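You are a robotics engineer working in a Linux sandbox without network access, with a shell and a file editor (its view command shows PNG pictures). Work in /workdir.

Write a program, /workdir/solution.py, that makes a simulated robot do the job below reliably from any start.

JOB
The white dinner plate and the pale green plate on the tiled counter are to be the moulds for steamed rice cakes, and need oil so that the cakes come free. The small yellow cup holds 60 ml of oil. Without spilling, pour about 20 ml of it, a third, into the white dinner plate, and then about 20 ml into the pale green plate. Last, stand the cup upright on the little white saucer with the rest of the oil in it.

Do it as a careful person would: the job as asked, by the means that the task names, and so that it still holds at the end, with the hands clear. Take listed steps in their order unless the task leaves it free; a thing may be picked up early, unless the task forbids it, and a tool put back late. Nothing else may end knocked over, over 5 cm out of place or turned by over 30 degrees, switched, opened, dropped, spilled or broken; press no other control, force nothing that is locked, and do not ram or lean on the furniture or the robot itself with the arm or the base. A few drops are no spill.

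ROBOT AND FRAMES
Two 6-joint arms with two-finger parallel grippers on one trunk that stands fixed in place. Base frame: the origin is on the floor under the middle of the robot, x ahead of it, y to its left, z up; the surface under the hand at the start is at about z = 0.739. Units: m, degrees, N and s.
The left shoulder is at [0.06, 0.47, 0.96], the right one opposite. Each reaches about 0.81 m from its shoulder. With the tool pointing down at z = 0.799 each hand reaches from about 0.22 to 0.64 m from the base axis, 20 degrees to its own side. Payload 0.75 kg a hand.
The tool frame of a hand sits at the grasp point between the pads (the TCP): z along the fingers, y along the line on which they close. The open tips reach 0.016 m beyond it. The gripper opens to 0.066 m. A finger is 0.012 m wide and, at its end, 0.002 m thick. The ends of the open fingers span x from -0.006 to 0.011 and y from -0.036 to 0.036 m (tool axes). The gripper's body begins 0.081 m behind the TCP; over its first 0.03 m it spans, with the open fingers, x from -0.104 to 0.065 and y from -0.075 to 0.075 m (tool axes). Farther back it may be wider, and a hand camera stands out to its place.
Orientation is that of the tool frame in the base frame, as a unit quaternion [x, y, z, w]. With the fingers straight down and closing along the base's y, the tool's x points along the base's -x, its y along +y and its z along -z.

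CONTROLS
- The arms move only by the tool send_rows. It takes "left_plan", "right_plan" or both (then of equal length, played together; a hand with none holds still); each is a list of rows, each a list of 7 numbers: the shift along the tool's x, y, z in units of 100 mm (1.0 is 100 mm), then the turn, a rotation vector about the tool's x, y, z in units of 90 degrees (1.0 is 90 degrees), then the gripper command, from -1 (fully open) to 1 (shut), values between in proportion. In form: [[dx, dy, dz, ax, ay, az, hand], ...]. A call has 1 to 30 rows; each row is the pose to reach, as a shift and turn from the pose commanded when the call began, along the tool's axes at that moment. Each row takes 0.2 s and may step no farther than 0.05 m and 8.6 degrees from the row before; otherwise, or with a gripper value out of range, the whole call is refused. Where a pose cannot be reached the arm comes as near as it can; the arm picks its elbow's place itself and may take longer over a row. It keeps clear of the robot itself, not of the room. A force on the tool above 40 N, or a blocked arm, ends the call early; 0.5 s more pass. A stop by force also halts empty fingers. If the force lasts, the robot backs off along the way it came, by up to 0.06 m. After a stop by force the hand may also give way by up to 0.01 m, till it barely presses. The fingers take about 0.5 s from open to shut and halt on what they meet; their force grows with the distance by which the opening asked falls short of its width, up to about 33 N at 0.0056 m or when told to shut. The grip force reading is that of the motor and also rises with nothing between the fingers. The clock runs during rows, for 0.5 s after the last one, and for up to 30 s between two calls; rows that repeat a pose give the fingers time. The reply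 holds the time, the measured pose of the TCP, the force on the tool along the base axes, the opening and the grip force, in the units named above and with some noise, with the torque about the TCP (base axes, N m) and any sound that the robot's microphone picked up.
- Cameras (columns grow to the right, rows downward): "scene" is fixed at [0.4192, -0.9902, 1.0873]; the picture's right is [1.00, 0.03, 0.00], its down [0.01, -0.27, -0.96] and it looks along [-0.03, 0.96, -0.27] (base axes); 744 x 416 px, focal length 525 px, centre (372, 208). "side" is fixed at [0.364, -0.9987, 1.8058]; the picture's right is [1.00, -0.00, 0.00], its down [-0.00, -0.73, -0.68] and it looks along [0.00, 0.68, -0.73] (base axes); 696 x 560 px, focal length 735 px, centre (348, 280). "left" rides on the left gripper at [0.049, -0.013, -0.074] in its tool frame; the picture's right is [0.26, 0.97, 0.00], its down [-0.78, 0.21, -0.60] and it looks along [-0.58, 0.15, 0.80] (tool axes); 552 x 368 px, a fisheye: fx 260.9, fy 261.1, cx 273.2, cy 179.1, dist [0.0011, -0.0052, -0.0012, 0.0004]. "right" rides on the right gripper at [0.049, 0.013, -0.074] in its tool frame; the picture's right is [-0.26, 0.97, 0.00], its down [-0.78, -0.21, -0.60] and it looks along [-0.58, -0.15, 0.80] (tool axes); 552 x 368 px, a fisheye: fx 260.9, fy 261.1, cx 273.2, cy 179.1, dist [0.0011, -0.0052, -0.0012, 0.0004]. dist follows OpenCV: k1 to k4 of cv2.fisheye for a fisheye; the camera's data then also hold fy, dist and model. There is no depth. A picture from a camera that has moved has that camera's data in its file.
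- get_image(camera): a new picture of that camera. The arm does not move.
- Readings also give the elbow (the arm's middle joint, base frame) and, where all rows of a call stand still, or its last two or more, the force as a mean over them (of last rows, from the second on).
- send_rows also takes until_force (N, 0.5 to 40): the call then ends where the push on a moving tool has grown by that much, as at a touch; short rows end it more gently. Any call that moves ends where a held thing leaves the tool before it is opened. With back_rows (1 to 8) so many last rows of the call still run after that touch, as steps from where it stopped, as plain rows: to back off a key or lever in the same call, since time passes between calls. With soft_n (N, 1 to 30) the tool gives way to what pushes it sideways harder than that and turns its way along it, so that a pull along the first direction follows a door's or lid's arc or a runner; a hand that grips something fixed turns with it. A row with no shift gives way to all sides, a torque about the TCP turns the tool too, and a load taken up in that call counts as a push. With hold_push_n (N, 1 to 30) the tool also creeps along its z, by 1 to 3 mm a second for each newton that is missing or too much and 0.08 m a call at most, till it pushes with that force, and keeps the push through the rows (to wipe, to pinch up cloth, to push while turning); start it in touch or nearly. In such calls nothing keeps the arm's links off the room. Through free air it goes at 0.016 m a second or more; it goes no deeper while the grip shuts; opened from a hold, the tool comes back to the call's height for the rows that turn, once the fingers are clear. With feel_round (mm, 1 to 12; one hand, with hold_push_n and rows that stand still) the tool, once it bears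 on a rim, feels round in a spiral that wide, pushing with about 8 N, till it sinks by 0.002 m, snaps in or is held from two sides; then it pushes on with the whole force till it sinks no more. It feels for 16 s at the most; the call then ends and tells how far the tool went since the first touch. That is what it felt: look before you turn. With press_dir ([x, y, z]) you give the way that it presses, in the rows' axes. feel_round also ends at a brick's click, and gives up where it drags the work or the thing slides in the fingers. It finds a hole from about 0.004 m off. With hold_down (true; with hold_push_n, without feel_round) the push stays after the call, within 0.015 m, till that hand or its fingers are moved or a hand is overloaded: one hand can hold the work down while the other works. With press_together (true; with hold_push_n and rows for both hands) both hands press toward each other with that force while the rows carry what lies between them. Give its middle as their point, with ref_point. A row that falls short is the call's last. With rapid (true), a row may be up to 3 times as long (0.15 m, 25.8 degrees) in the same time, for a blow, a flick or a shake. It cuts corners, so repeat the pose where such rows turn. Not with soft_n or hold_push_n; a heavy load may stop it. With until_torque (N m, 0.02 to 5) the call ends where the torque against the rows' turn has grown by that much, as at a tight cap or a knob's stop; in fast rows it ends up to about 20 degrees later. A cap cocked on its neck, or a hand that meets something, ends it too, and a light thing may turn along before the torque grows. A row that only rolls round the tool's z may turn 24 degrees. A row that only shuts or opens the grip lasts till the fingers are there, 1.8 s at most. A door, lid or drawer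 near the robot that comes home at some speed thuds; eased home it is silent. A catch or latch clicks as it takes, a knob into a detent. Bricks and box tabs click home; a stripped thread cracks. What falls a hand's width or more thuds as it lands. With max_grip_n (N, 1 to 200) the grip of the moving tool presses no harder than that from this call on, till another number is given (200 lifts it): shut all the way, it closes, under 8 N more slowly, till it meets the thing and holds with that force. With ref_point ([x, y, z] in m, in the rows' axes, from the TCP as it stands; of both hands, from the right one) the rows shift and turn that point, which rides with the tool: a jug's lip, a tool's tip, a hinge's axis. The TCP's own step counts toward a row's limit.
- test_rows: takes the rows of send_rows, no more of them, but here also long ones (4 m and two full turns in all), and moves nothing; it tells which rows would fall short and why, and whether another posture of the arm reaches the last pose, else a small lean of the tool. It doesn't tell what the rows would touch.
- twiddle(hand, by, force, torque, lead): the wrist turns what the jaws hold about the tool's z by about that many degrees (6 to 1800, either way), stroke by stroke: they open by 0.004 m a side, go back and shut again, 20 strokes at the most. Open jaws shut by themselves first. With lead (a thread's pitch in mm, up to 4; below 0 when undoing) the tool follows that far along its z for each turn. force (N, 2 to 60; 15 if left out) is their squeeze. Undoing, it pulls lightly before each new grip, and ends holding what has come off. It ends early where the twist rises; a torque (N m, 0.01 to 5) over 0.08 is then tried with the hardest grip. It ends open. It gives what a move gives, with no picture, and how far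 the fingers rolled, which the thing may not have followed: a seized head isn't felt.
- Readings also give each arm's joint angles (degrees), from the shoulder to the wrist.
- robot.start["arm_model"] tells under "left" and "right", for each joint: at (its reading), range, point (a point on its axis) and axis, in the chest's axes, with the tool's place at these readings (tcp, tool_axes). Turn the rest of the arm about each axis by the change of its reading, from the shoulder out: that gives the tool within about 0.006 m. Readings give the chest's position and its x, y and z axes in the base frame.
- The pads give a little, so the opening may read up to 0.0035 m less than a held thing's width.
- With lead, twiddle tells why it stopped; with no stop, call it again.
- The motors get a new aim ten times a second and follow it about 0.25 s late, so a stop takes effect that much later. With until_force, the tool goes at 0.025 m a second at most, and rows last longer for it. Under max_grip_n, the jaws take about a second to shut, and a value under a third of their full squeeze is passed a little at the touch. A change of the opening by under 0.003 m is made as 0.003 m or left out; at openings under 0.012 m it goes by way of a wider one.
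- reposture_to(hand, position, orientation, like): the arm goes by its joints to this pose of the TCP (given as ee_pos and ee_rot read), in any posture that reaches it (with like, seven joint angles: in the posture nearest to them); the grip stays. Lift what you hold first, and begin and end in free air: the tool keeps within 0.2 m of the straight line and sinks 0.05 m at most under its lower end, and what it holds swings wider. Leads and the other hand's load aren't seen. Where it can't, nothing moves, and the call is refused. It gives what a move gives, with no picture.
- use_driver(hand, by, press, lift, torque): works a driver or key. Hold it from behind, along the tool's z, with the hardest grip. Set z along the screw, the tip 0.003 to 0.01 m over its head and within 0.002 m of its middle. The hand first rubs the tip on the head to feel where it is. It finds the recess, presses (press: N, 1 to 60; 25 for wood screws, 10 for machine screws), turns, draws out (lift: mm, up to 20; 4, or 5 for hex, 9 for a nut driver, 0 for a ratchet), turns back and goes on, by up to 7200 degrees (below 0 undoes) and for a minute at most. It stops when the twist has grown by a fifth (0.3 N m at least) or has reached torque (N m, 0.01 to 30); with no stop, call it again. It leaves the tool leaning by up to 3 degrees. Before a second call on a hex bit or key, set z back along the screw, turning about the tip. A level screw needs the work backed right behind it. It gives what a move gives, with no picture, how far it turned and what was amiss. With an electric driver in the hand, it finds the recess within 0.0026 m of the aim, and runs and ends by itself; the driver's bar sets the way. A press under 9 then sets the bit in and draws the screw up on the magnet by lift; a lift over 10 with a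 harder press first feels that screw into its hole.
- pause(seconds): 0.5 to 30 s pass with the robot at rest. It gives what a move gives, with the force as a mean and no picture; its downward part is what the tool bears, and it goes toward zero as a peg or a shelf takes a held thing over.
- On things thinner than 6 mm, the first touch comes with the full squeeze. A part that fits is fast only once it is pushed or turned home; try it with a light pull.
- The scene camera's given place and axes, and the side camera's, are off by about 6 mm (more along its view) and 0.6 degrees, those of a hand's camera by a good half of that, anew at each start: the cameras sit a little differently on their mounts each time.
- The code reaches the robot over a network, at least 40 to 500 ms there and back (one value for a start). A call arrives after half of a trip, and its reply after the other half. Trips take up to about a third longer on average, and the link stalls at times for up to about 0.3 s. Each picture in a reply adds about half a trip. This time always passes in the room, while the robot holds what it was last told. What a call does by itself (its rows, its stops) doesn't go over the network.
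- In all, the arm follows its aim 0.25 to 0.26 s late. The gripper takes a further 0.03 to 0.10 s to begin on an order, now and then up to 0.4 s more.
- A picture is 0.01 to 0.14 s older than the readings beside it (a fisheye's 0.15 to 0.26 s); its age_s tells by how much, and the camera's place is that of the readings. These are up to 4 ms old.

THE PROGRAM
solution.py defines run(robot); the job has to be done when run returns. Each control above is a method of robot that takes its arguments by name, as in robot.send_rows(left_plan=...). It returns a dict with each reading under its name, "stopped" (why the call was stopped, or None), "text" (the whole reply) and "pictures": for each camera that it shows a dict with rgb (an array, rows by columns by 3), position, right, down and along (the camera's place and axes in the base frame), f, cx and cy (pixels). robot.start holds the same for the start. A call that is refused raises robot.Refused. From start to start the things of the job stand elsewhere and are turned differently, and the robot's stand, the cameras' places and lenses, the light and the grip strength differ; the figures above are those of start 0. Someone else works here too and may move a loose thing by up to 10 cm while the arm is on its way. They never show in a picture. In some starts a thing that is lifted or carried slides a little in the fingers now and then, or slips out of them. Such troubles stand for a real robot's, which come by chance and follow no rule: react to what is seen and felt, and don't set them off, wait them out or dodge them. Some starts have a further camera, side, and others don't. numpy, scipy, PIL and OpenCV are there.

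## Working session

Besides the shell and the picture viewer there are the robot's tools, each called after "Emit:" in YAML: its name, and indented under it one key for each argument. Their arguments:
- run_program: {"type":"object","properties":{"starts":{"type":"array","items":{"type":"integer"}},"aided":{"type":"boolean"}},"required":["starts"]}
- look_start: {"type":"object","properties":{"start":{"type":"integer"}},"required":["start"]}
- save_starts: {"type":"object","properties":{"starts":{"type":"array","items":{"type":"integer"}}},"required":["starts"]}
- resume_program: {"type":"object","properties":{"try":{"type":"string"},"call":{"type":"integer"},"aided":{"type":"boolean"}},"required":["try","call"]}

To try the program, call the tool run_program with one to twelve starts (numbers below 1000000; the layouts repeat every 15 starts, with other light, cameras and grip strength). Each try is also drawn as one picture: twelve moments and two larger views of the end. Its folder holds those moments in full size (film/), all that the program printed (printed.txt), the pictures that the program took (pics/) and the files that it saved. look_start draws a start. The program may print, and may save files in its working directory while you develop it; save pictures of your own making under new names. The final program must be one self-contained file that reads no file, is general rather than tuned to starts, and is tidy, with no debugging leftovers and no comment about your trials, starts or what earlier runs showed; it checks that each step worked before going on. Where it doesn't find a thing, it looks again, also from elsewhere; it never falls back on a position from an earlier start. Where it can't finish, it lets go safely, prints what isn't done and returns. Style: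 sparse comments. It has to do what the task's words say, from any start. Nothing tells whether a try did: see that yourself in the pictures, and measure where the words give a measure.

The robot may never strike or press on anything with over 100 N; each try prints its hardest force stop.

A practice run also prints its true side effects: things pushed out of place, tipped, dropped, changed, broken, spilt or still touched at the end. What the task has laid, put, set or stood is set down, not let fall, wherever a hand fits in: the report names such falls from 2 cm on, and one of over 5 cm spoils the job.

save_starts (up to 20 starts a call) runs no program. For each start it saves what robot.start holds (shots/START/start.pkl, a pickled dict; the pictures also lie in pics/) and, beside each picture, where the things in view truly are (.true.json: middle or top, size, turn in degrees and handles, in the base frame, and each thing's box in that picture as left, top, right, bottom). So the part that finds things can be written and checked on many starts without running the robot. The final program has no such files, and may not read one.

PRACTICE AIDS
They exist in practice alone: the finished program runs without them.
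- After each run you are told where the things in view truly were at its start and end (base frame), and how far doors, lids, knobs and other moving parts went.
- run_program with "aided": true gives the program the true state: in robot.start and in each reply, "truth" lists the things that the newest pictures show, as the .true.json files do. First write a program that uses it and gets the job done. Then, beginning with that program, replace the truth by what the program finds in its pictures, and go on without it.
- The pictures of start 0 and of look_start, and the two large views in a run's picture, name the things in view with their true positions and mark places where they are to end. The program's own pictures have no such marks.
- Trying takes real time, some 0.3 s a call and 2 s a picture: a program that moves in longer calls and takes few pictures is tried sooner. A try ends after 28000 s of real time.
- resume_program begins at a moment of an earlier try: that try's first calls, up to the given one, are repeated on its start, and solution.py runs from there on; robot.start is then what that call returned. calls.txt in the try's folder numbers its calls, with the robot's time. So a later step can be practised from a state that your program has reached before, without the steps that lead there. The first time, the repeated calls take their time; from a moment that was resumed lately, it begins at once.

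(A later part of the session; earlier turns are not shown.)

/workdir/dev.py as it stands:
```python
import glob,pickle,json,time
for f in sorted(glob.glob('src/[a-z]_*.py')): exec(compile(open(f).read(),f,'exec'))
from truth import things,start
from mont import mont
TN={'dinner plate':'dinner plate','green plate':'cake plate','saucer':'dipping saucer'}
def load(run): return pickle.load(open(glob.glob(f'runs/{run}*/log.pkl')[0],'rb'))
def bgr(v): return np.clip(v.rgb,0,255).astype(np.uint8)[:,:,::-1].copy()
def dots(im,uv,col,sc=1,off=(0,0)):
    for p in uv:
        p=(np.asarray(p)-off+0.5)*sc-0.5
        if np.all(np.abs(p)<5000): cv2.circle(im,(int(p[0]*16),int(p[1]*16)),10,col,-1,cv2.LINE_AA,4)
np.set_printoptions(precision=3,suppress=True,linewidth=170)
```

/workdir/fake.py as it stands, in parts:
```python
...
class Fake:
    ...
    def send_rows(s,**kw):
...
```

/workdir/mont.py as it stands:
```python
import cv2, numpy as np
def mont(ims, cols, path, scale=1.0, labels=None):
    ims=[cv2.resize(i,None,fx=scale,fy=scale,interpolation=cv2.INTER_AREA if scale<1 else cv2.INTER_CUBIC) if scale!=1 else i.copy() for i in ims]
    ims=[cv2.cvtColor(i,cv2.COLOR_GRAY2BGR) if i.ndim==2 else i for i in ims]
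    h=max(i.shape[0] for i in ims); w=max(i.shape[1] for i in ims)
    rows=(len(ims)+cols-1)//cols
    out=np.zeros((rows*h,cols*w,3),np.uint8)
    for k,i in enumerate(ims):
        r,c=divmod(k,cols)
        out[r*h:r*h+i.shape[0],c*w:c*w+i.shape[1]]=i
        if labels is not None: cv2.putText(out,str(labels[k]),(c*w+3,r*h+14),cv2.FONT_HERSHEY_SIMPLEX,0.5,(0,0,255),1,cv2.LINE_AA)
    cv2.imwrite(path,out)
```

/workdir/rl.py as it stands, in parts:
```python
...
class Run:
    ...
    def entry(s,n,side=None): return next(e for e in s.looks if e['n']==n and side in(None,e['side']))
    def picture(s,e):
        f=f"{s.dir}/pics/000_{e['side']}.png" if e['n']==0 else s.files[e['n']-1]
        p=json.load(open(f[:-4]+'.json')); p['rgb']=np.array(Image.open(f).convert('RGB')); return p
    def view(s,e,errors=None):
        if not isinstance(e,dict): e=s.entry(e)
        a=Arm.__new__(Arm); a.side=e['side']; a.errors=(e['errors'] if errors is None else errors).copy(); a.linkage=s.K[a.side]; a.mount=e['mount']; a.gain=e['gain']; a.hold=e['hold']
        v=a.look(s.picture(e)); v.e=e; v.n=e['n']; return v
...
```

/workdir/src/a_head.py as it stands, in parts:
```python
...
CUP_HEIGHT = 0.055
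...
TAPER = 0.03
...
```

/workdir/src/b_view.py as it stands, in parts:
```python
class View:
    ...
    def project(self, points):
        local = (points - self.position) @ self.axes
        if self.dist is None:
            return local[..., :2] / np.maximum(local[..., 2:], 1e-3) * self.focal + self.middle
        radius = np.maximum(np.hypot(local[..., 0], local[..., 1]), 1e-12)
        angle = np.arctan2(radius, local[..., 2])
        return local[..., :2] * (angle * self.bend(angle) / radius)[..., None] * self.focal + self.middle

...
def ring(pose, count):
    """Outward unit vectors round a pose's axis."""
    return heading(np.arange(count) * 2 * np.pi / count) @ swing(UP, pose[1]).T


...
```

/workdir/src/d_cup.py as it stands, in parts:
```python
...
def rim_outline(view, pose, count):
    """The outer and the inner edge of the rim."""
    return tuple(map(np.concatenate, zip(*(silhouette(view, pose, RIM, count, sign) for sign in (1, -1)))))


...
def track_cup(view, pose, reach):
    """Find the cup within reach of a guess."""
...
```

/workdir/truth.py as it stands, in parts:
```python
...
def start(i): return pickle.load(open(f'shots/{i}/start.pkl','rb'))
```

View /workdir/runs/008_start6/film.png

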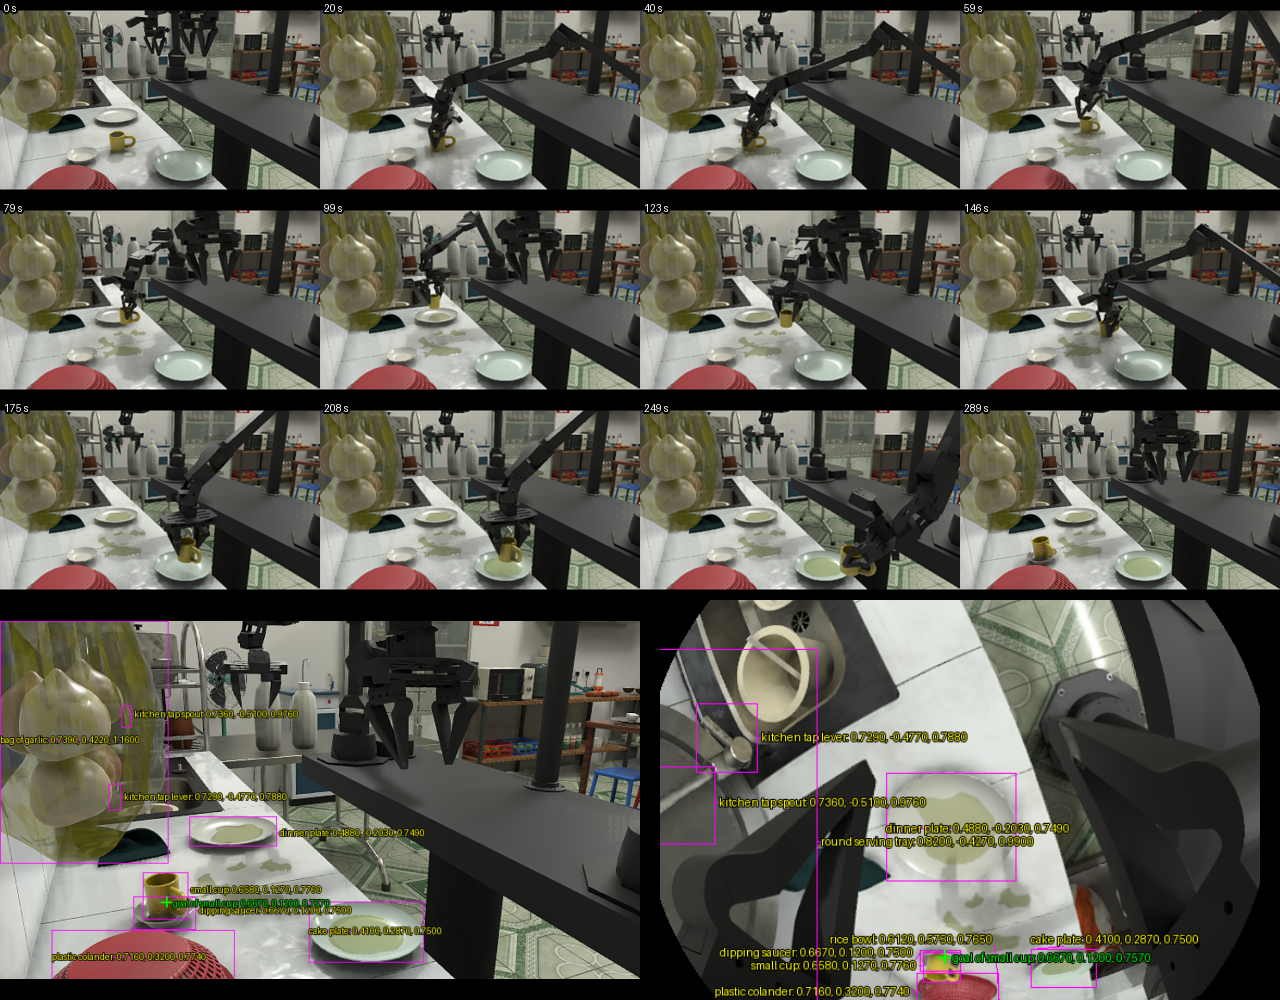

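```bash
cd /workdir && ls runs/008_start6/film | head -20; python3 rl.py 008_start6 "[6,10,11,12,16,17]" 3 1.0
```

```text
00_0s.png
01_20s.png
02_40s.png
03_59s.png
04_79s.png
05_99s.png
06_123s.png
07_146s.png
08_175s.png
09_208s.png
10_249s.png
11_289s.png
```

View /workdir/v/m.png

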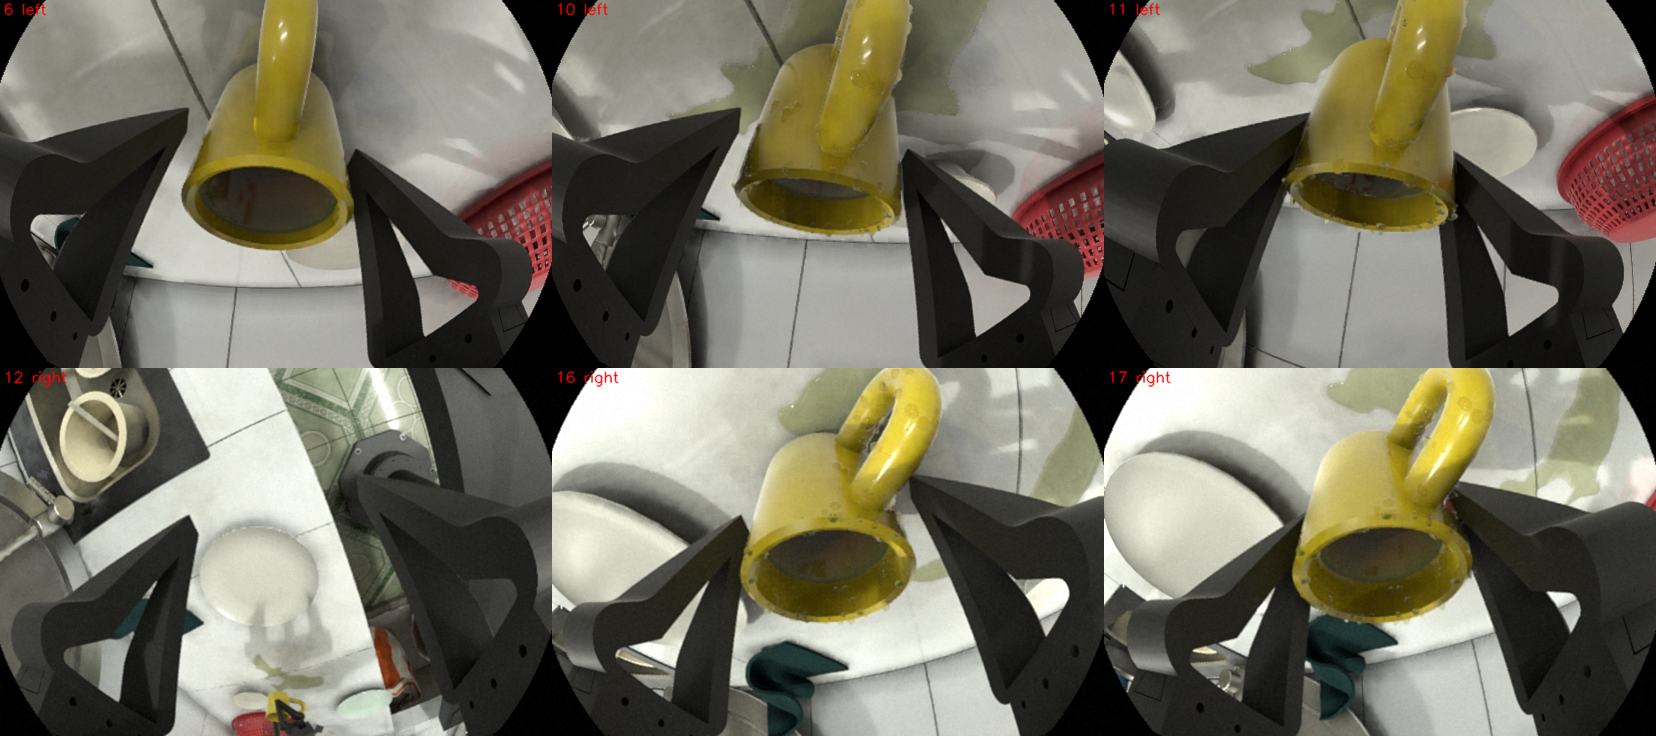

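```bash
cd /workdir && cat > exp_slip.py <<'E'
import numpy as np
from scipy.spatial.transform import Rotation
def run(robot):
    R = Rotation.from_quat(robot.start['left_ee_rot']).as_matrix()
    def cup(r):
        t=[x for x in r.get('truth',[]) if x['name']=='small cup']; return t and (t[0]['centre'],t[0].get('tilt'),t[0]['yaw'])
    def go(d, n, grip, **k):
        rows=[[*(R.T@np.array(d)*10*(0.5-0.5*np.cos(np.pi*(i+1)/n))),0,0,0,grip] for i in range(n)]
        r=robot.send_rows(left_plan=np.array(rows).tolist(),**k)
        print(r['t'],r['left_ee_pos'],r['left_grip_width'],r['left_grasp_force'],r['stopped'] and r['stopped'][:60],cup(r)); return r
    f=R[:,0]*[1,1,0]; f/=np.linalg.norm(f)
    go(-0.008*f,4,-1)
    robot.get_image(camera='left')
    go([0,0,0],3,1,max_grip_n=3); go([0,0,0],3,1,max_grip_n=30)
    robot.get_image(camera='left')
    r=go([0,0,0.05],8,1)
    robot.get_image(camera='left')
    if r['left_grip_width']>0.04:
        r=go([-0.13,-0.13,0],13,1)
        robot.get_image(camera='left')
E
cp exp_slip.py solution.py
```

```text
(no output)
```

Emit:
resume_program:
  try: "008_start6"
  call: 11
  aided: true

```text
start 6: the program ran to its end; ended at 32 s after 9 calls; force stops 0; side effects: yellow cup is still touched; something was spilt; yellow cup does not stay where it was left; picture: runs/009_start6/film.png
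truly, at the start (base frame, m): small cup middle [0.534, 0.099, 0.767], turned 161.0 degrees; dinner plate middle [0.488, -0.203, 0.749], turned 131.0 degrees; cake plate middle [0.41, 0.287, 0.75], turned 84.0 degrees; dipping saucer middle [0.666, 0.119, 0.75], turned 168.0 degrees; bag of garlic middle [0.739, 0.422, 1.16], turned -90.0 degrees
truly, at the end (base frame, m): small cup middle [0.408, -0.027, 0.784], turned 165.0 degrees; dinner plate middle [0.488, -0.203, 0.749], turned 131.0 degrees; cake plate middle [0.41, 0.287, 0.75], turned 84.0 degrees; dipping saucer middle [0.666, 0.119, 0.75], turned 168.0 degrees; dish rag middle [0.742, -0.222, 0.763], its own corners [[0.767, -0.133, 0.742], [0.761, -0.269, 0.742], [0.782, -0.282, 0.844], [0.631, -0.15, 0.743]], 43% lying open; kitchen tap spout middle [0.736, -0.51, 0.976], turned to 0.0 degrees (shut -45.0, open 25.0); kitchen tap lever middle [0.729, -0.477, 0.788], turned to 0.0 degrees (shut 0.0, open 50.0); round serving tray middle [0.82, -0.427, 0.99], turned -90.0 degrees
truly, parts that move: kitchen tap spout turns from -45 (shut) to 25 (open) degrees: 0 at the start, 0 to 0 on the way, 0 at the end; kitchen tap lever turns from 0 (shut) to 50 (open) degrees: 0 at the start, 0 to 0 on the way, 0 at the end
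21.4 [0.5561, 0.08, 0.7808] 0.066 0.0 None ([0.534, 0.099, 0.767], 0, 161.0)
24.2 [0.5576, 0.0806, 0.7805] 0.0491 3.6 None ([0.534, 0.099, 0.767], 0, 161.0)
25.6 [0.5576, 0.0806, 0.7805] 0.0484 31.3 None ([0.534, 0.099, 0.767], 0, 161.0)
28.2 [0.5509, 0.0864, 0.7966] 0.0481 30.7 None ([0.527, 0.104, 0.783], 1, 161.0)
31.8 [0.4281, -0.0462, 0.8274] 0.046 31.0 None ([0.408, -0.027, 0.784], 21, 165.0)
```

```bash
cd /workdir && ls runs/009_start6/pics runs/009_start6/film; python3 - <<'E'
import glob,cv2
from mont import mont
f=sorted(glob.glob('runs/009_start6/pics/*left.png'))[-4:]
g=sorted(glob.glob('runs/009_start6/film/*.png'))[-2:]
ims=[cv2.imread(x) for x in f]
for x in g:
    i=cv2.imread(x); print(i.shape); h,w=i.shape[:2]; ims.append(cv2.resize(i[int(h*.4):int(h*.9),int(w*.2):int(w*.62)],(552,368),interpolation=cv2.INTER_CUBIC))
mont(ims,3,'v/m.png',1.0,[x[-14:] for x in f+g])
E
```

```text
runs/009_start6/film:
00_0s.png
01_5s.png
02_5s.png
03_13s.png
04_13s.png
05_20s.png
06_20s.png
07_26s.png
08_26s.png
09_32s.png
10_32s.png
11_32s.png

runs/009_start6/pics:
017_left.json
017_left.png
021_left.json
021_left.png
023_left.json
023_left.png
026_left.json
026_left.png
(400, 640, 3)
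(400, 640, 3)
```

View /workdir/v/m.png

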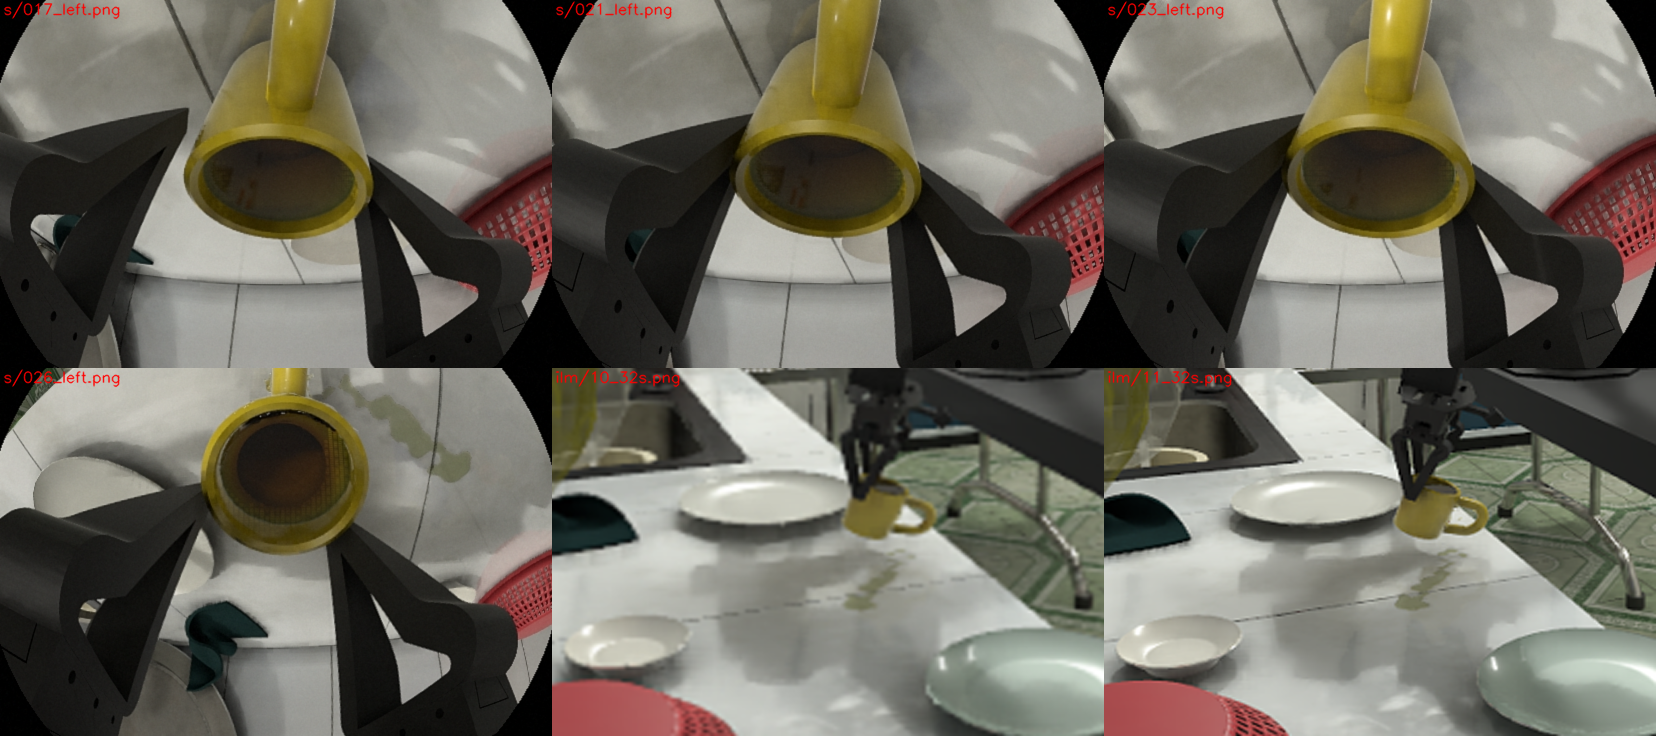

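```bash
cd /workdir && python3 - <<'E'
from rl import *
r=Run('008_start6')
ims=[]
for n in (12,):
    e=r.entry(n); v=r.view(e)
    im=np.uint8(255*(np.clip(r.picture(e)['rgb'][:,:,::-1]/110.,0,1))**0.7)
    sc=2.5
    im=cv2.resize(im,None,fx=sc,fy=sc,interpolation=cv2.INTER_CUBIC)
    p,R=v.tool
    for s in(-1,1):
        for x,c in((0.0087,(0,0,255)),(-0.0033,(0,255,0))):
            pts=np.array([[x,s*.033,z] for z in np.arange(.016,-.065,-.008)])
            dots(im,v.project(p+pts@R.T),c,sc)
    cv2.imwrite('v/m.png',im[200:])
E
```

```text
(no output)
```

View /workdir/v/m.png

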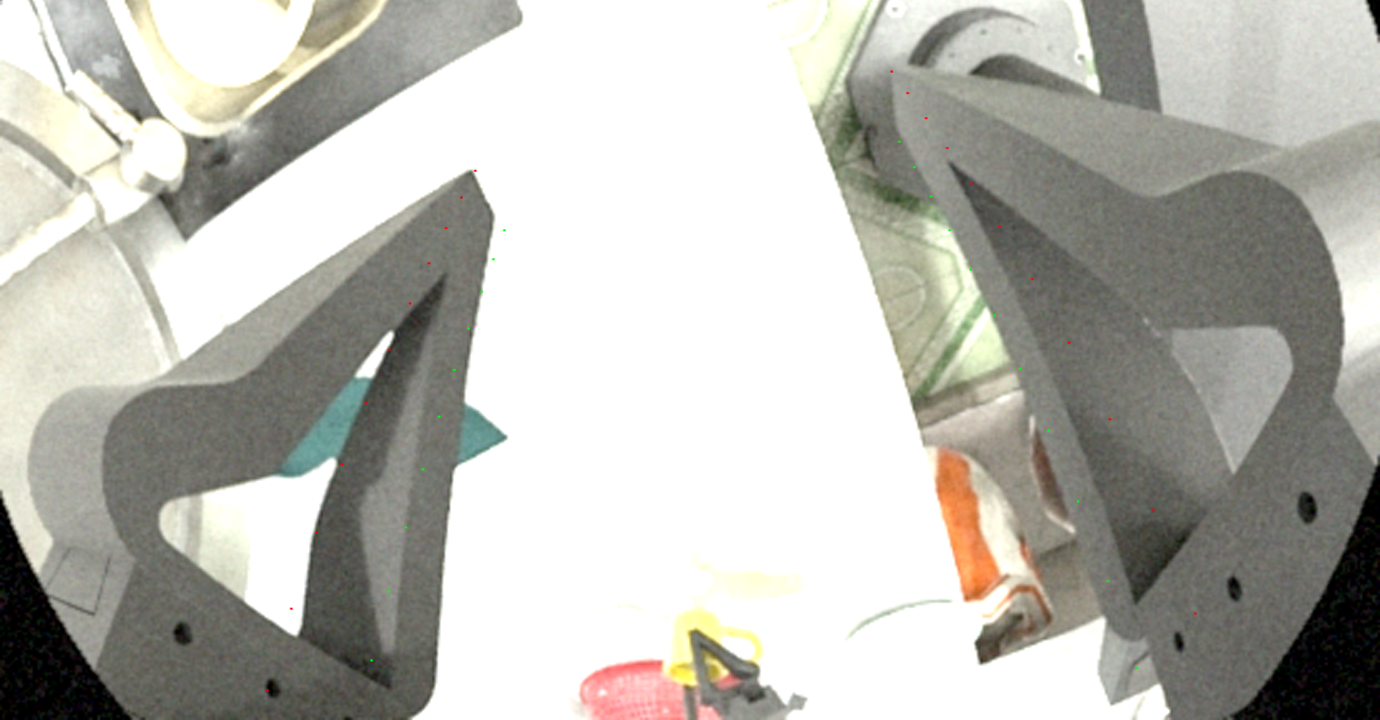

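```bash
cd /workdir && python3 - <<'E'
from rl import *
r=Run('008_start6')
e=r.entry(12); v=r.view(e); p,R=v.tool
im=np.uint8(255*(np.clip(r.picture(e)['rgb'][:,:,::-1]/110.,0,1))**0.7)
out=[]
for s in(-1,1):
    x,z=np.meshgrid(np.arange(-.02,.05,.00014),np.arange(-.06,.024,.00014))
    pts=np.dstack([x,np.full_like(x,s*.0333),z])
    o=cv2.remap(im,v.project(p+pts@R.T).astype(np.float32),None,cv2.INTER_CUBIC)
    for xx in np.arange(-.02,.05,.01):
        c=int((xx+.02)/.00014); cv2.line(o,(c,0),(c,600),(0,0,255) if abs(xx)<1e-6 else (255,150,0),1); cv2.putText(o,f'{xx*1e3:.0f}',(c+2,595),0,.45,(0,0,255))
    for zz in np.arange(-.06,.024,.01):
        c=int((zz+.06)/.00014); cv2.line(o,(0,c),(500,c),(0,0,255) if abs(zz)<1e-6 else (255,150,0),1); cv2.putText(o,f'{zz*1e3:.0f}',(2,c-2),0,.45,(0,0,255))
    out.append(o)
cv2.imwrite('v/m.png',np.hstack(out))
E
```

```text
(no output)
```

View /workdir/v/m.png

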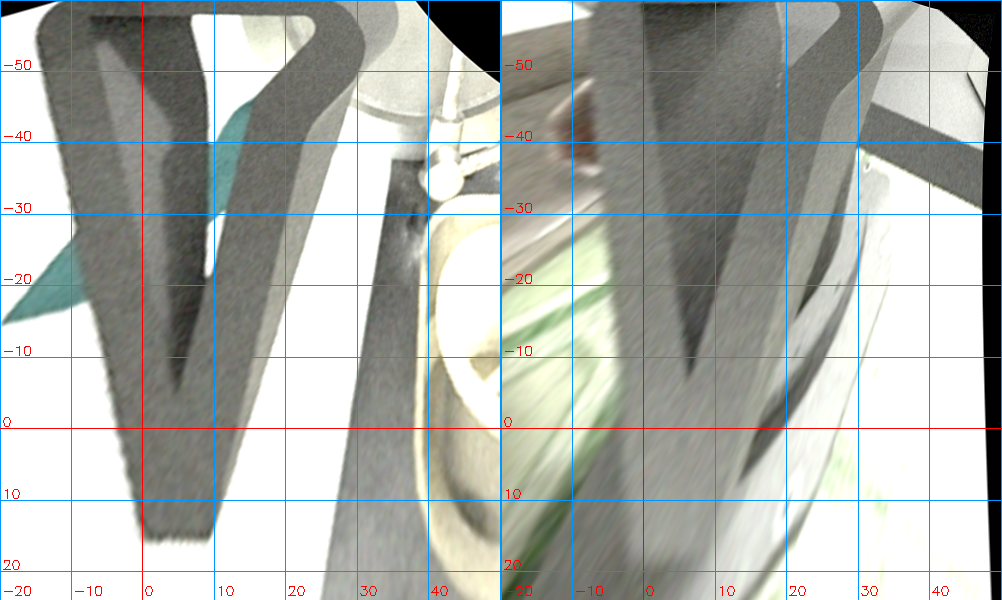

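```bash
cd /workdir && cat > exp_slip.py <<'E'
import numpy as np
from scipy.spatial.transform import Rotation
def run(robot):
    R = Rotation.from_quat(robot.start['left_ee_rot']).as_matrix()
    def cup(r):
        t=[x for x in r.get('truth',[]) if x['name']=='small cup']; return t and (t[0]['centre'],t[0].get('tilt'),t[0]['yaw'])
    def go(d, n, grip, **k):
        rows=[[*(R.T@np.array(d)*10*(0.5-0.5*np.cos(np.pi*(i+1)/n))),0,0,0,grip] for i in range(n)]
        r=robot.send_rows(left_plan=np.array(rows).tolist(),**k)
        print(r['t'],r['left_ee_pos'],r['left_grip_width'],r['left_grasp_force'],r['stopped'] and r['stopped'][:60],cup(r)); return r
    go([0,0,-0.014],4,-1)
    robot.get_image(camera='left')
    go([0,0,0],3,1,max_grip_n=3); go([0,0,0],3,1,max_grip_n=200)
    robot.get_image(camera='left')
    r=go([0.006,-0.005,0.068],8,1)
    robot.get_image(camera='left')
    for k in range(4):
        if r['left_grip_width']<0.04: break
        r=go([-0.03,-0.03,-0.003],5,1)
        robot.get_image(camera='left')
E
cp exp_slip.py solution.py
```

```text
(no output)
```

Emit:
resume_program:
  try: "008_start6"
  call: 11
  aided: true

```text
start 6: the program ran to its end; ended at 37 s after 15 calls; force stops 0; side effects: yellow cup is still touched; picture: runs/010_start6/film.png
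truly, at the start (base frame, m): small cup middle [0.534, 0.099, 0.767], turned 161.0 degrees; dinner plate middle [0.488, -0.203, 0.749], turned 131.0 degrees; cake plate middle [0.41, 0.287, 0.75], turned 84.0 degrees; dipping saucer middle [0.666, 0.119, 0.75], turned 168.0 degrees; bag of garlic middle [0.739, 0.422, 1.16], turned -90.0 degrees
truly, at the end (base frame, m): small cup middle [0.423, -0.021, 0.816], turned 159.0 degrees; dinner plate middle [0.488, -0.203, 0.749], turned 131.0 degrees; cake plate middle [0.41, 0.287, 0.75], turned 84.0 degrees; dipping saucer middle [0.666, 0.119, 0.75], turned 168.0 degrees; dish rag middle [0.742, -0.222, 0.763], its own corners [[0.767, -0.133, 0.742], [0.761, -0.269, 0.742], [0.782, -0.282, 0.844], [0.631, -0.15, 0.743]], 43% lying open; kitchen tap spout middle [0.736, -0.51, 0.976], turned to 0.0 degrees (shut -45.0, open 25.0); kitchen tap lever middle [0.729, -0.477, 0.788], turned to 0.0 degrees (shut 0.0, open 50.0); plastic colander middle [0.716, 0.32, 0.774], turned -90.0 degrees; round serving tray middle [0.82, -0.427, 0.99], turned -90.0 degrees
truly, parts that move: kitchen tap spout turns from -45 (shut) to 25 (open) degrees: 0 at the start, 0 to 0 on the way, 0 at the end; kitchen tap lever turns from 0 (shut) to 50 (open) degrees: 0 at the start, 0 to 0 on the way, 0 at the end
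21.4 [0.5489, 0.085, 0.7673] 0.066 0.0 None ([0.534, 0.099, 0.767], 0, 161.0)
24.2 [0.5509, 0.0841, 0.7673] 0.0489 3.6 None ([0.534, 0.099, 0.767], 0, 161.0)
25.6 [0.5509, 0.0841, 0.7673] 0.0484 31.7 None ([0.534, 0.099, 0.767], 0, 161.0)
28.2 [0.5502, 0.0858, 0.801] 0.0484 31.4 None ([0.533, 0.1, 0.801], 2, 161.0)
30.2 [0.5223, 0.0566, 0.8026] 0.0484 31.0 None ([0.506, 0.072, 0.802], 1, 159.0)
32.3 [0.4935, 0.0252, 0.8041] 0.0484 30.5 None ([0.477, 0.041, 0.803], 1, 159.0)
34.4 [0.4651, -0.0058, 0.813] 0.0484 30.8 None ([0.449, 0.01, 0.811], 1, 159.0)
36.4 [0.4379, -0.037, 0.8191] 0.0484 31.0 None ([0.423, -0.021, 0.816], 2, 159.0)
```

```bash
cd /workdir && sed -i 's/go(\[0,0,-0.014\],4,-1)/go([0,0,-0.0005],4,-1)/' exp_slip.py && cp exp_slip.py solution.py
```

```text
(no output)
```

Emit:
resume_program:
  try: "008_start6"
  call: 11
  aided: true

```text
start 6: the program ran to its end; ended at 37 s after 15 calls; force stops 0; side effects: yellow cup is still touched; picture: runs/011_start6/film.png
truly, at the start (base frame, m): small cup middle [0.534, 0.099, 0.767], turned 161.0 degrees; dinner plate middle [0.488, -0.203, 0.749], turned 131.0 degrees; cake plate middle [0.41, 0.287, 0.75], turned 84.0 degrees; dipping saucer middle [0.666, 0.119, 0.75], turned 168.0 degrees; bag of garlic middle [0.739, 0.422, 1.16], turned -90.0 degrees
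truly, at the end (base frame, m): small cup middle [0.423, -0.022, 0.818], turned 161.0 degrees; dinner plate middle [0.488, -0.203, 0.749], turned 131.0 degrees; cake plate middle [0.41, 0.287, 0.75], turned 84.0 degrees; dipping saucer middle [0.666, 0.119, 0.75], turned 168.0 degrees; dish rag middle [0.742, -0.222, 0.763], its own corners [[0.767, -0.133, 0.742], [0.761, -0.269, 0.742], [0.782, -0.282, 0.844], [0.631, -0.15, 0.743]], 43% lying open; kitchen tap spout middle [0.736, -0.51, 0.976], turned to 0.0 degrees (shut -45.0, open 25.0); kitchen tap lever middle [0.729, -0.477, 0.788], turned to 0.0 degrees (shut 0.0, open 50.0); plastic colander middle [0.716, 0.32, 0.774], turned -90.0 degrees; round serving tray middle [0.82, -0.427, 0.99], turned -90.0 degrees
truly, parts that move: kitchen tap spout turns from -45 (shut) to 25 (open) degrees: 0 at the start, 0 to 0 on the way, 0 at the end; kitchen tap lever turns from 0 (shut) to 50 (open) degrees: 0 at the start, 0 to 0 on the way, 0 at the end
21.4 [0.5488, 0.0847, 0.78] 0.066 0.0 None ([0.534, 0.099, 0.767], 0, 161.0)
24.7 [0.5503, 0.0842, 0.7795] 0.0499 3.8 None ([0.534, 0.099, 0.767], 0, 161.0)
26.1 [0.5503, 0.0841, 0.7795] 0.0494 31.1 None ([0.534, 0.099, 0.767], 0, 161.0)
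28.7 [0.5503, 0.085, 0.8143] 0.0494 30.9 None ([0.534, 0.099, 0.802], 3, 161.0)
30.7 [0.5227, 0.0561, 0.8158] 0.0494 30.9 None ([0.506, 0.07, 0.803], 3, 161.0)
32.8 [0.4934, 0.0251, 0.8161] 0.0494 30.6 None ([0.477, 0.04, 0.803], 2, 161.0)
34.8 [0.4647, -0.0069, 0.8269] 0.0494 30.5 None ([0.449, 0.008, 0.813], 1, 161.0)
37.0 [0.4381, -0.0371, 0.8322] 0.0494 30.9 None ([0.423, -0.022, 0.818], 1, 161.0)
```

```bash
cd /workdir && sed -i 's/max_grip_n=200/max_grip_n=30/' exp_slip.py && cp exp_slip.py solution.py
```

```text
(no output)
```

Emit:
resume_program:
  try: "008_start6"
  call: 11
  aided: true

```text
start 6: the program ran to its end; ended at 37 s after 15 calls; force stops 0; side effects: yellow cup is still touched; picture: runs/012_start6/film.png
truly, at the start (base frame, m): small cup middle [0.534, 0.099, 0.767], turned 161.0 degrees; dinner plate middle [0.488, -0.203, 0.749], turned 131.0 degrees; cake plate middle [0.41, 0.287, 0.75], turned 84.0 degrees; dipping saucer middle [0.666, 0.119, 0.75], turned 168.0 degrees; bag of garlic middle [0.739, 0.422, 1.16], turned -90.0 degrees
truly, at the end (base frame, m): small cup middle [0.423, -0.022, 0.818], turned 161.0 degrees; dinner plate middle [0.488, -0.203, 0.749], turned 131.0 degrees; cake plate middle [0.41, 0.287, 0.75], turned 84.0 degrees; dipping saucer middle [0.666, 0.119, 0.75], turned 168.0 degrees; dish rag middle [0.742, -0.222, 0.763], its own corners [[0.767, -0.133, 0.742], [0.761, -0.269, 0.742], [0.782, -0.282, 0.844], [0.631, -0.15, 0.743]], 43% lying open; kitchen tap spout middle [0.736, -0.51, 0.976], turned to 0.0 degrees (shut -45.0, open 25.0); kitchen tap lever middle [0.729, -0.477, 0.788], turned to 0.0 degrees (shut 0.0, open 50.0); plastic colander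 middle [0.716, 0.32, 0.774], turned -90.0 degrees; round serving tray middle [0.82, -0.427, 0.99], turned -90.0 degrees
truly, parts that move: kitchen tap spout turns from -45 (shut) to 25 (open) degrees: 0 at the start, 0 to 0 on the way, 0 at the end; kitchen tap lever turns from 0 (shut) to 50 (open) degrees: 0 at the start, 0 to 0 on the way, 0 at the end
21.4 [0.5488, 0.0847, 0.78] 0.066 0.0 None ([0.534, 0.099, 0.767], 0, 161.0)
24.7 [0.5503, 0.0842, 0.7795] 0.0499 3.8 None ([0.534, 0.099, 0.767], 0, 161.0)
26.0 [0.5503, 0.0841, 0.7795] 0.0494 31.1 None ([0.534, 0.099, 0.767], 0, 161.0)
28.7 [0.55, 0.0853, 0.8142] 0.0494 30.9 None ([0.533, 0.099, 0.802], 3, 161.0)
30.8 [0.5224, 0.0563, 0.8151] 0.0494 30.9 None ([0.506, 0.071, 0.803], 3, 161.0)
32.9 [0.4935, 0.0248, 0.8165] 0.0494 30.6 None ([0.478, 0.04, 0.804], 2, 161.0)
34.9 [0.4649, -0.0068, 0.8272] 0.0494 30.5 None ([0.45, 0.008, 0.814], 1, 161.0)
37.0 [0.4377, -0.037, 0.8323] 0.0494 30.9 None ([0.423, -0.022, 0.818], 1, 161.0)
```

```bash
cd /workdir && for s in 1 2 6 8; do echo "== $s"; awk '/pic [0-9]+ .* watch/{p=$4} /level/{printf "%s:%s%s%s%s ", p,$4,$5,$6,$7} /TIP/{printf "\n  TIP %s %s -> ", $4, $8} /POURED/{printf "\n"}' runs/008_start$s/trace.txt | tr -d "'()" ; done; python3 rl.py 008_start2 "[14,17,27,29,31,33,35,37,39,41]" 5 1.6 "(170,90,380,290)"
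```

```text
== 1
8:4.6,60.5ml,94 9:4.8,60.2ml,94 
  TIP right 40.6 -> 10:16.4,43.9ml,61 11:16.5,43.8ml,61 
  TIP right 44.2 -> 13:15.1,45.8ml,63 14:17.9,41.9ml,64 15:17.9,41.9ml,68 

  TIP left 57.0 -> 23:5.5,59.1ml,20 24:28.7,27.4ml,28 25:28.8,27.2ml,29 
  TIP left 61.2 -> 27:32.5,22.4ml,22 28:32.3,22.6ml,26 
== 2
15:5.3,59.5ml,93 16:5.4,59.3ml,93 
  TIP right 41.5 -> 17:16.9,43.2ml,67 18:16.9,43.3ml,69 
  TIP right 45.3 -> 20:19.2,40.1ml,57 21:19.3,40.0ml,58 

  TIP left 58.4 -> 29:4.7,60.4ml,21 30:5.8,58.7ml,21 31:5.0,59.8ml,18 
  TIP left 65.9 -> 33:9.5,53.5ml,13 34:9.7,53.2ml,15 
  TIP left 71.9 -> 36:5.8,58.7ml,18 37:6.1,58.4ml,17 
  TIP left 77.9 -> 39:6.9,57.2ml,17 40:39.2,13.6ml,24 41:39.2,13.6ml,25 
== 6
19:14.2,47.0ml,75 20:10.6,52.0ml,81 21:11.2,51.2ml,77 
  TIP right 47.9 -> 22:20.0,39.0ml,62 23:20.7,38.0ml,58 
  TIP right 52.7 -> 25:27.8,28.6ml,49 26:27.8,28.5ml,49 

  TIP left 68.1 -> 39:None 40:7.6,56.2ml,12 41:40.6,11.9ml,22 42:40.5,12.0ml,23 
  TIP left 70.1 -> 44:40.7,11.7ml,20 45:40.9,11.5ml,21 
== 8
8:4.8,60.1ml,94 9:5.0,59.9ml,94 
  TIP right 41.0 -> 10:16.1,44.3ml,53 11:15.9,44.7ml,54 
  TIP right 45.6 -> 13:19.2,40.2ml,48 14:19.2,40.2ml,51 

  TIP left 58.4 -> 22:28.7,27.4ml,44 23:28.8,27.2ml,45 
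  TIP left 64.0 -> 25:36.9,16.6ml,35 26:37.4,16.0ml,34 
```

View /workdir/v/m.png

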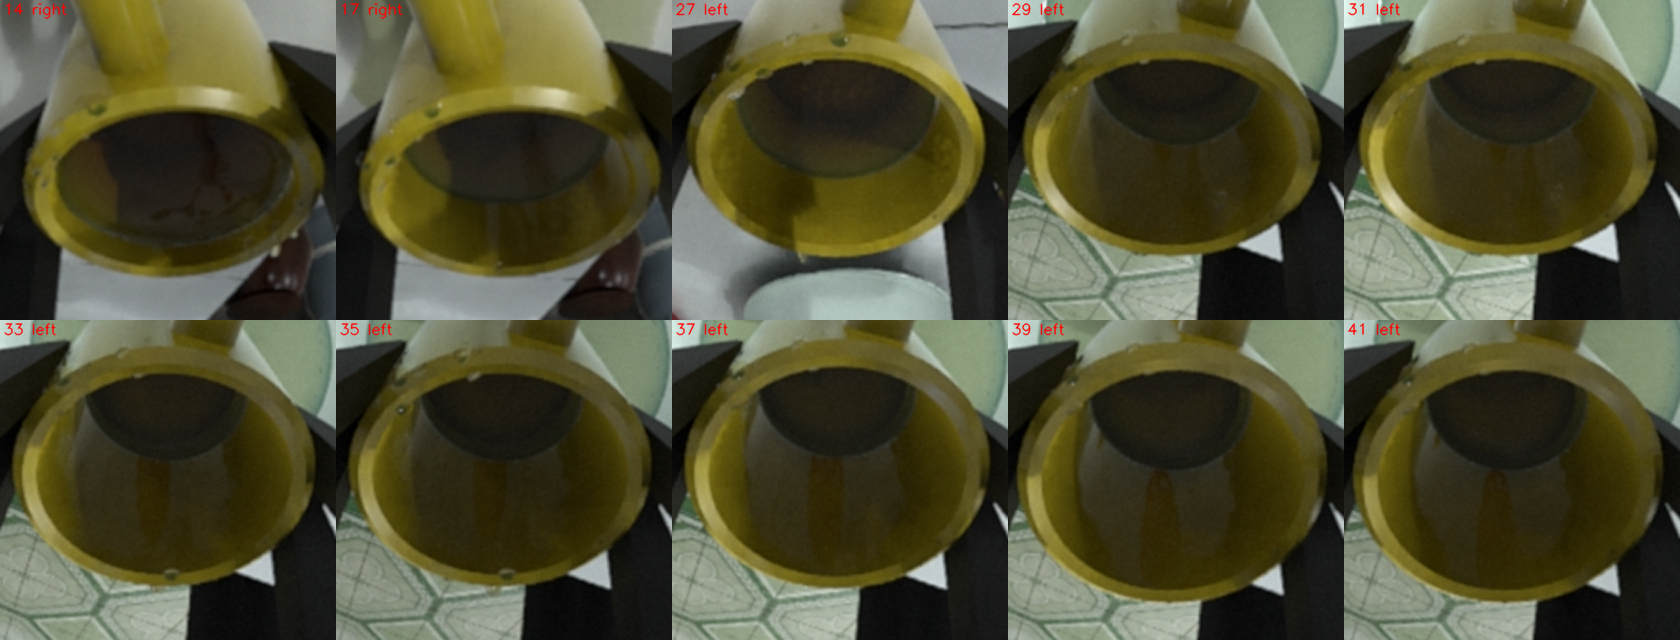

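```bash
cd /workdir && for s in 1 2 6 8; do echo "== $s"; awk '/pic [0-9]+ .*/{p=$4; w=$6} /in hand/{if($5=="None") printf "%s:None ",p; else printf "%s%s:%s,%s/%s ", p,(w=="close_on"?"c":""),$5,$7,$8} /TIP/{printf "\n  TIP %s %s -> ", $4, $8} /PLAN grasp/{l=$0} /CLOSE ON/{n=split(l,a," "); printf "\n GRASP %s lean %s: ", a[n-6],a[n-4]}' runs/008_start$s/trace.txt | tr -d "'()[]" | cut -c1-230; echo; done
```

```text
== 1

 GRASP right lean 4: 5c:0.4,-18.7,/-4.4 6:1.5,-22.1,/-4.9 7:1.9,-22.6,/-5.9 8:1.2,-21.7,/-4.6 9:1.9,-22.7,/-5.9 
  TIP right 40.6 -> 10:3.7,-24.1,/-6.3 11:4.0,-24.5,/-6.8 12:2.8,-23.3,/-6.0 
  TIP right 44.2 -> 13:1.2,-20.7,/-6.6 14:1.3,-21.0,/-3.0 15:1.1,-20.7,/-2.7 17:None 
 GRASP left lean 0: 20c:2.2,-22.4,/-0.4 21:None 22:3.0,-27.0,/0.1 
  TIP left 57.0 -> 23:3.1,-27.0,/0.1 24:3.1,-26.9,/0.2 25:3.0,-26.9,/0.2 26:3.1,-27.0,/0.1 
  TIP left 61.2 -> 27:2.1,-24.3,/-0.7 28:3.2,-26.9,/0.1 30:4.7,-28.8,/-2.4 
 GRASP left lean 28: 33:None 34:-4.9,-21.6,/-25.4 35:None 38:None 
 GRASP right lean 16: 41c:-0.7,-27.2,/-15.9 
 GRASP right lean 16: 44c:-0.4,-23.5,/-15.9 45:None 46:4.6,-29.4,/-15.9 

== 2

 GRASP left lean 0: 6c:2.7,-19.2,/-0.7 7:1.8,-22.3,/-1.2 9:-0.9,-18.4,/2.7 
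 GRASP right lean 8: 12c:-0.6,-20.1,/-9.4 13:0.2,-20.6,/-9.7 14:0.1,-20.4,/-9.3 15:0.2,-20.5,/-9.4 16:0.2,-20.5,/-9.5 
  TIP right 41.5 -> 17:0.2,-20.5,/-9.5 18:0.2,-20.4,/-9.5 19:0.2,-20.4,/-9.6 
  TIP right 45.3 -> 20:-0.1,-20.0,/-9.0 21:1.0,-21.0,/-9.4 23:1.2,-20.9,/-8.7 
 GRASP left lean 4: 26c:-2.2,-13.6,/-0.9 27:-1.3,-17.7,/0.1 28:None 
  TIP left 58.4 -> 29:None 30:None 31:None 32:None 
  TIP left 65.9 -> 33:-1.4,-19.6,/0.5 34:-1.4,-19.3,/1.5 35:None 
  TIP left 71.9 -> 36:0.5,-21.6,/0.4 37:0.6,-21.3,/1.3 38:0.4,-21.5,/0.4 
  TIP left 77.9 -> 39:None 40:3.3,-25.4,/5.4 41:None 43:2.1,-22.0,/5.4 
 GRASP left lean 40: 52:None 53:-15.6,-15.9,/-37.3 54:-17.0,-14.3,/-37.4 

== 6

 GRASP left lean 16: 6c:-4.0,-17.8,/-15.7 
 GRASP left lean 28: 10c:-5.0,-14.7,/-27.0 11:-1.6,-15.9,/-26.6 
 GRASP right lean 12: 16c:-3.4,-19.1,/-12.0 17:-2.1,-19.9,/-11.0 18:-2.5,-20.0,/-12.1 19:-1.1,-20.6,/-10.9 20:-9.3,-10.1,/-8.5 21:-8.1,-11.8,/-9.6 
  TIP right 47.9 -> 22:None 23:-7.7,-12.0,/-9.4 24:-7.8,-11.9,/-9.3 
  TIP right 52.7 -> 25:-1.7,-19.8,/-10.6 26:-2.3,-19.5,/-11.0 28:None 
 GRASP left lean 8: 31c:1.7,-33.1,/-8.5 
 GRASP left lean 8: 36c:-2.0,-22.4,/-7.2 37:-1.0,-22.9,/-6.9 38:-6.8,-15.4,/-5.7 
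  TIP left 68.1 -> 39:-6.8,-15.3,/-5.4 40:-5.7,-16.3,/-6.0 41:-6.7,-15.5,/-5.6 42:-6.3,-15.7,/-5.5 43:-4.6,-17.6,/-7.5 
  TIP left 70.1 -> 44:-6.0,-16.0,/-5.9 45:-6.1,-15.8,/-5.7 47:-1.6,-21.4,/-6.1 
 GRASP left lean 40: 50:None 51:-20.3,-4.7,/-39.8 52:-23.2,-1.8,/-39.7 54:-26.7,1.6,/-39.8 

== 8

 GRASP right lean 4: 5c:-1.1,-21.7,/-4.8 6:-0.9,-22.6,/-4.9 7:-0.9,-22.6,/-5.0 8:-0.9,-22.6,/-5.0 9:-0.9,-22.6,/-5.0 
  TIP right 41.0 -> 10:-0.9,-22.5,/-4.9 11:-2.7,-21.0,/-4.0 12:-0.9,-22.6,/-4.8 
  TIP right 45.6 -> 13:-0.9,-22.5,/-4.8 14:-0.8,-22.5,/-4.8 16:-0.6,-21.7,/-1.9 
 GRASP left lean 8: 19c:-6.2,-9.3,/-4.4 20:-1.0,-15.5,/-7.0 21:0.3,-18.0,/-6.0 
  TIP left 58.4 -> 22:-4.4,-9.4,/-2.5 23:-4.6,-9.3,/-2.5 24:-4.5,-9.4,/-2.9 
  TIP left 64.0 -> 25:-6.5,-8.8,/-5.2 26:-6.6,-8.7,/-5.2 28:-6.5,-8.9,/-5.8 
```

```bash
cd /workdir && cat > cv.py <<'E'
from rl import *
def body_pts(v,pose):
    m,a=pose; out=ring(pose,90); e=v.position-m; er=e-(e@a)*a; d=np.linalg.norm(er); u=er/d; s=np.cross(a,u)
    pts=[]
    for z in np.linspace(.002,CUP_HEIGHT,28):
        r=.0255-TAPER*(z-.0015); c=r/d
        for sg in(-1,1): pts.append(m-z*a+r*(c*u+sg*np.sqrt(1-c*c)*s))
    f=out[out@u>.024/d]
    return np.vstack([pts,m-CUP_HEIGHT*a+.0239*f])
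def crop(v,pose,size=400,extra=None,gam=.75,draw=True):
    m,a=pose; uv=v.project(np.vstack([m+.03*ring(pose,24),m-.058*a+.028*ring(pose,24)]))
    c=(uv.min(0)+uv.max(0))/2; h=np.ptp(uv,axis=0).max()/2*1.08; sc=size/(2*h); off=c-h
    M=np.array([[sc,0,(-off[0]+.5)*sc-.5],[0,sc,(-off[1]+.5)*sc-.5]])
    im=cv2.warpAffine(np.uint8(255*np.clip(v.rgb/(1.15*v.white),0,1)**gam)[:,:,::-1].copy(),M,(size,size),flags=cv2.INTER_CUBIC)
    if draw:
        dots(im,v.project(rim_outline(v,pose,60)[0]),(255,0,0),sc,off); dots(im,v.project(body_pts(v,pose)),(0,0,255),sc,off)
    if extra is not None: dots(im,v.project(extra),(0,255,0),sc,off)
    return im
if __name__=='__main__':
    import sys
    ims=[];lab=[]
    for run,ns in eval(sys.argv[1]):
        r=Run(run)
        for n in ns:
            v=r.view(n); c=track_cup(v,v.held,.012); ims.append(crop(v,(c['middle'],c['axis']))); p,R=v.tool
            lab.append(f"{run[-2:]} {n} {np.round((c['middle']-p)@R*1e3)} f{c['fits']:.2f}")
    mont(ims,4,'v/m.png',1.0,lab)
E
python3 cv.py "[('008_start1',[9,11,21,24]),('008_start2',[29,40]),('008_start6',[19,20,38,52]),('008_start8',[21,22])]"
```

```text
(no output)
```

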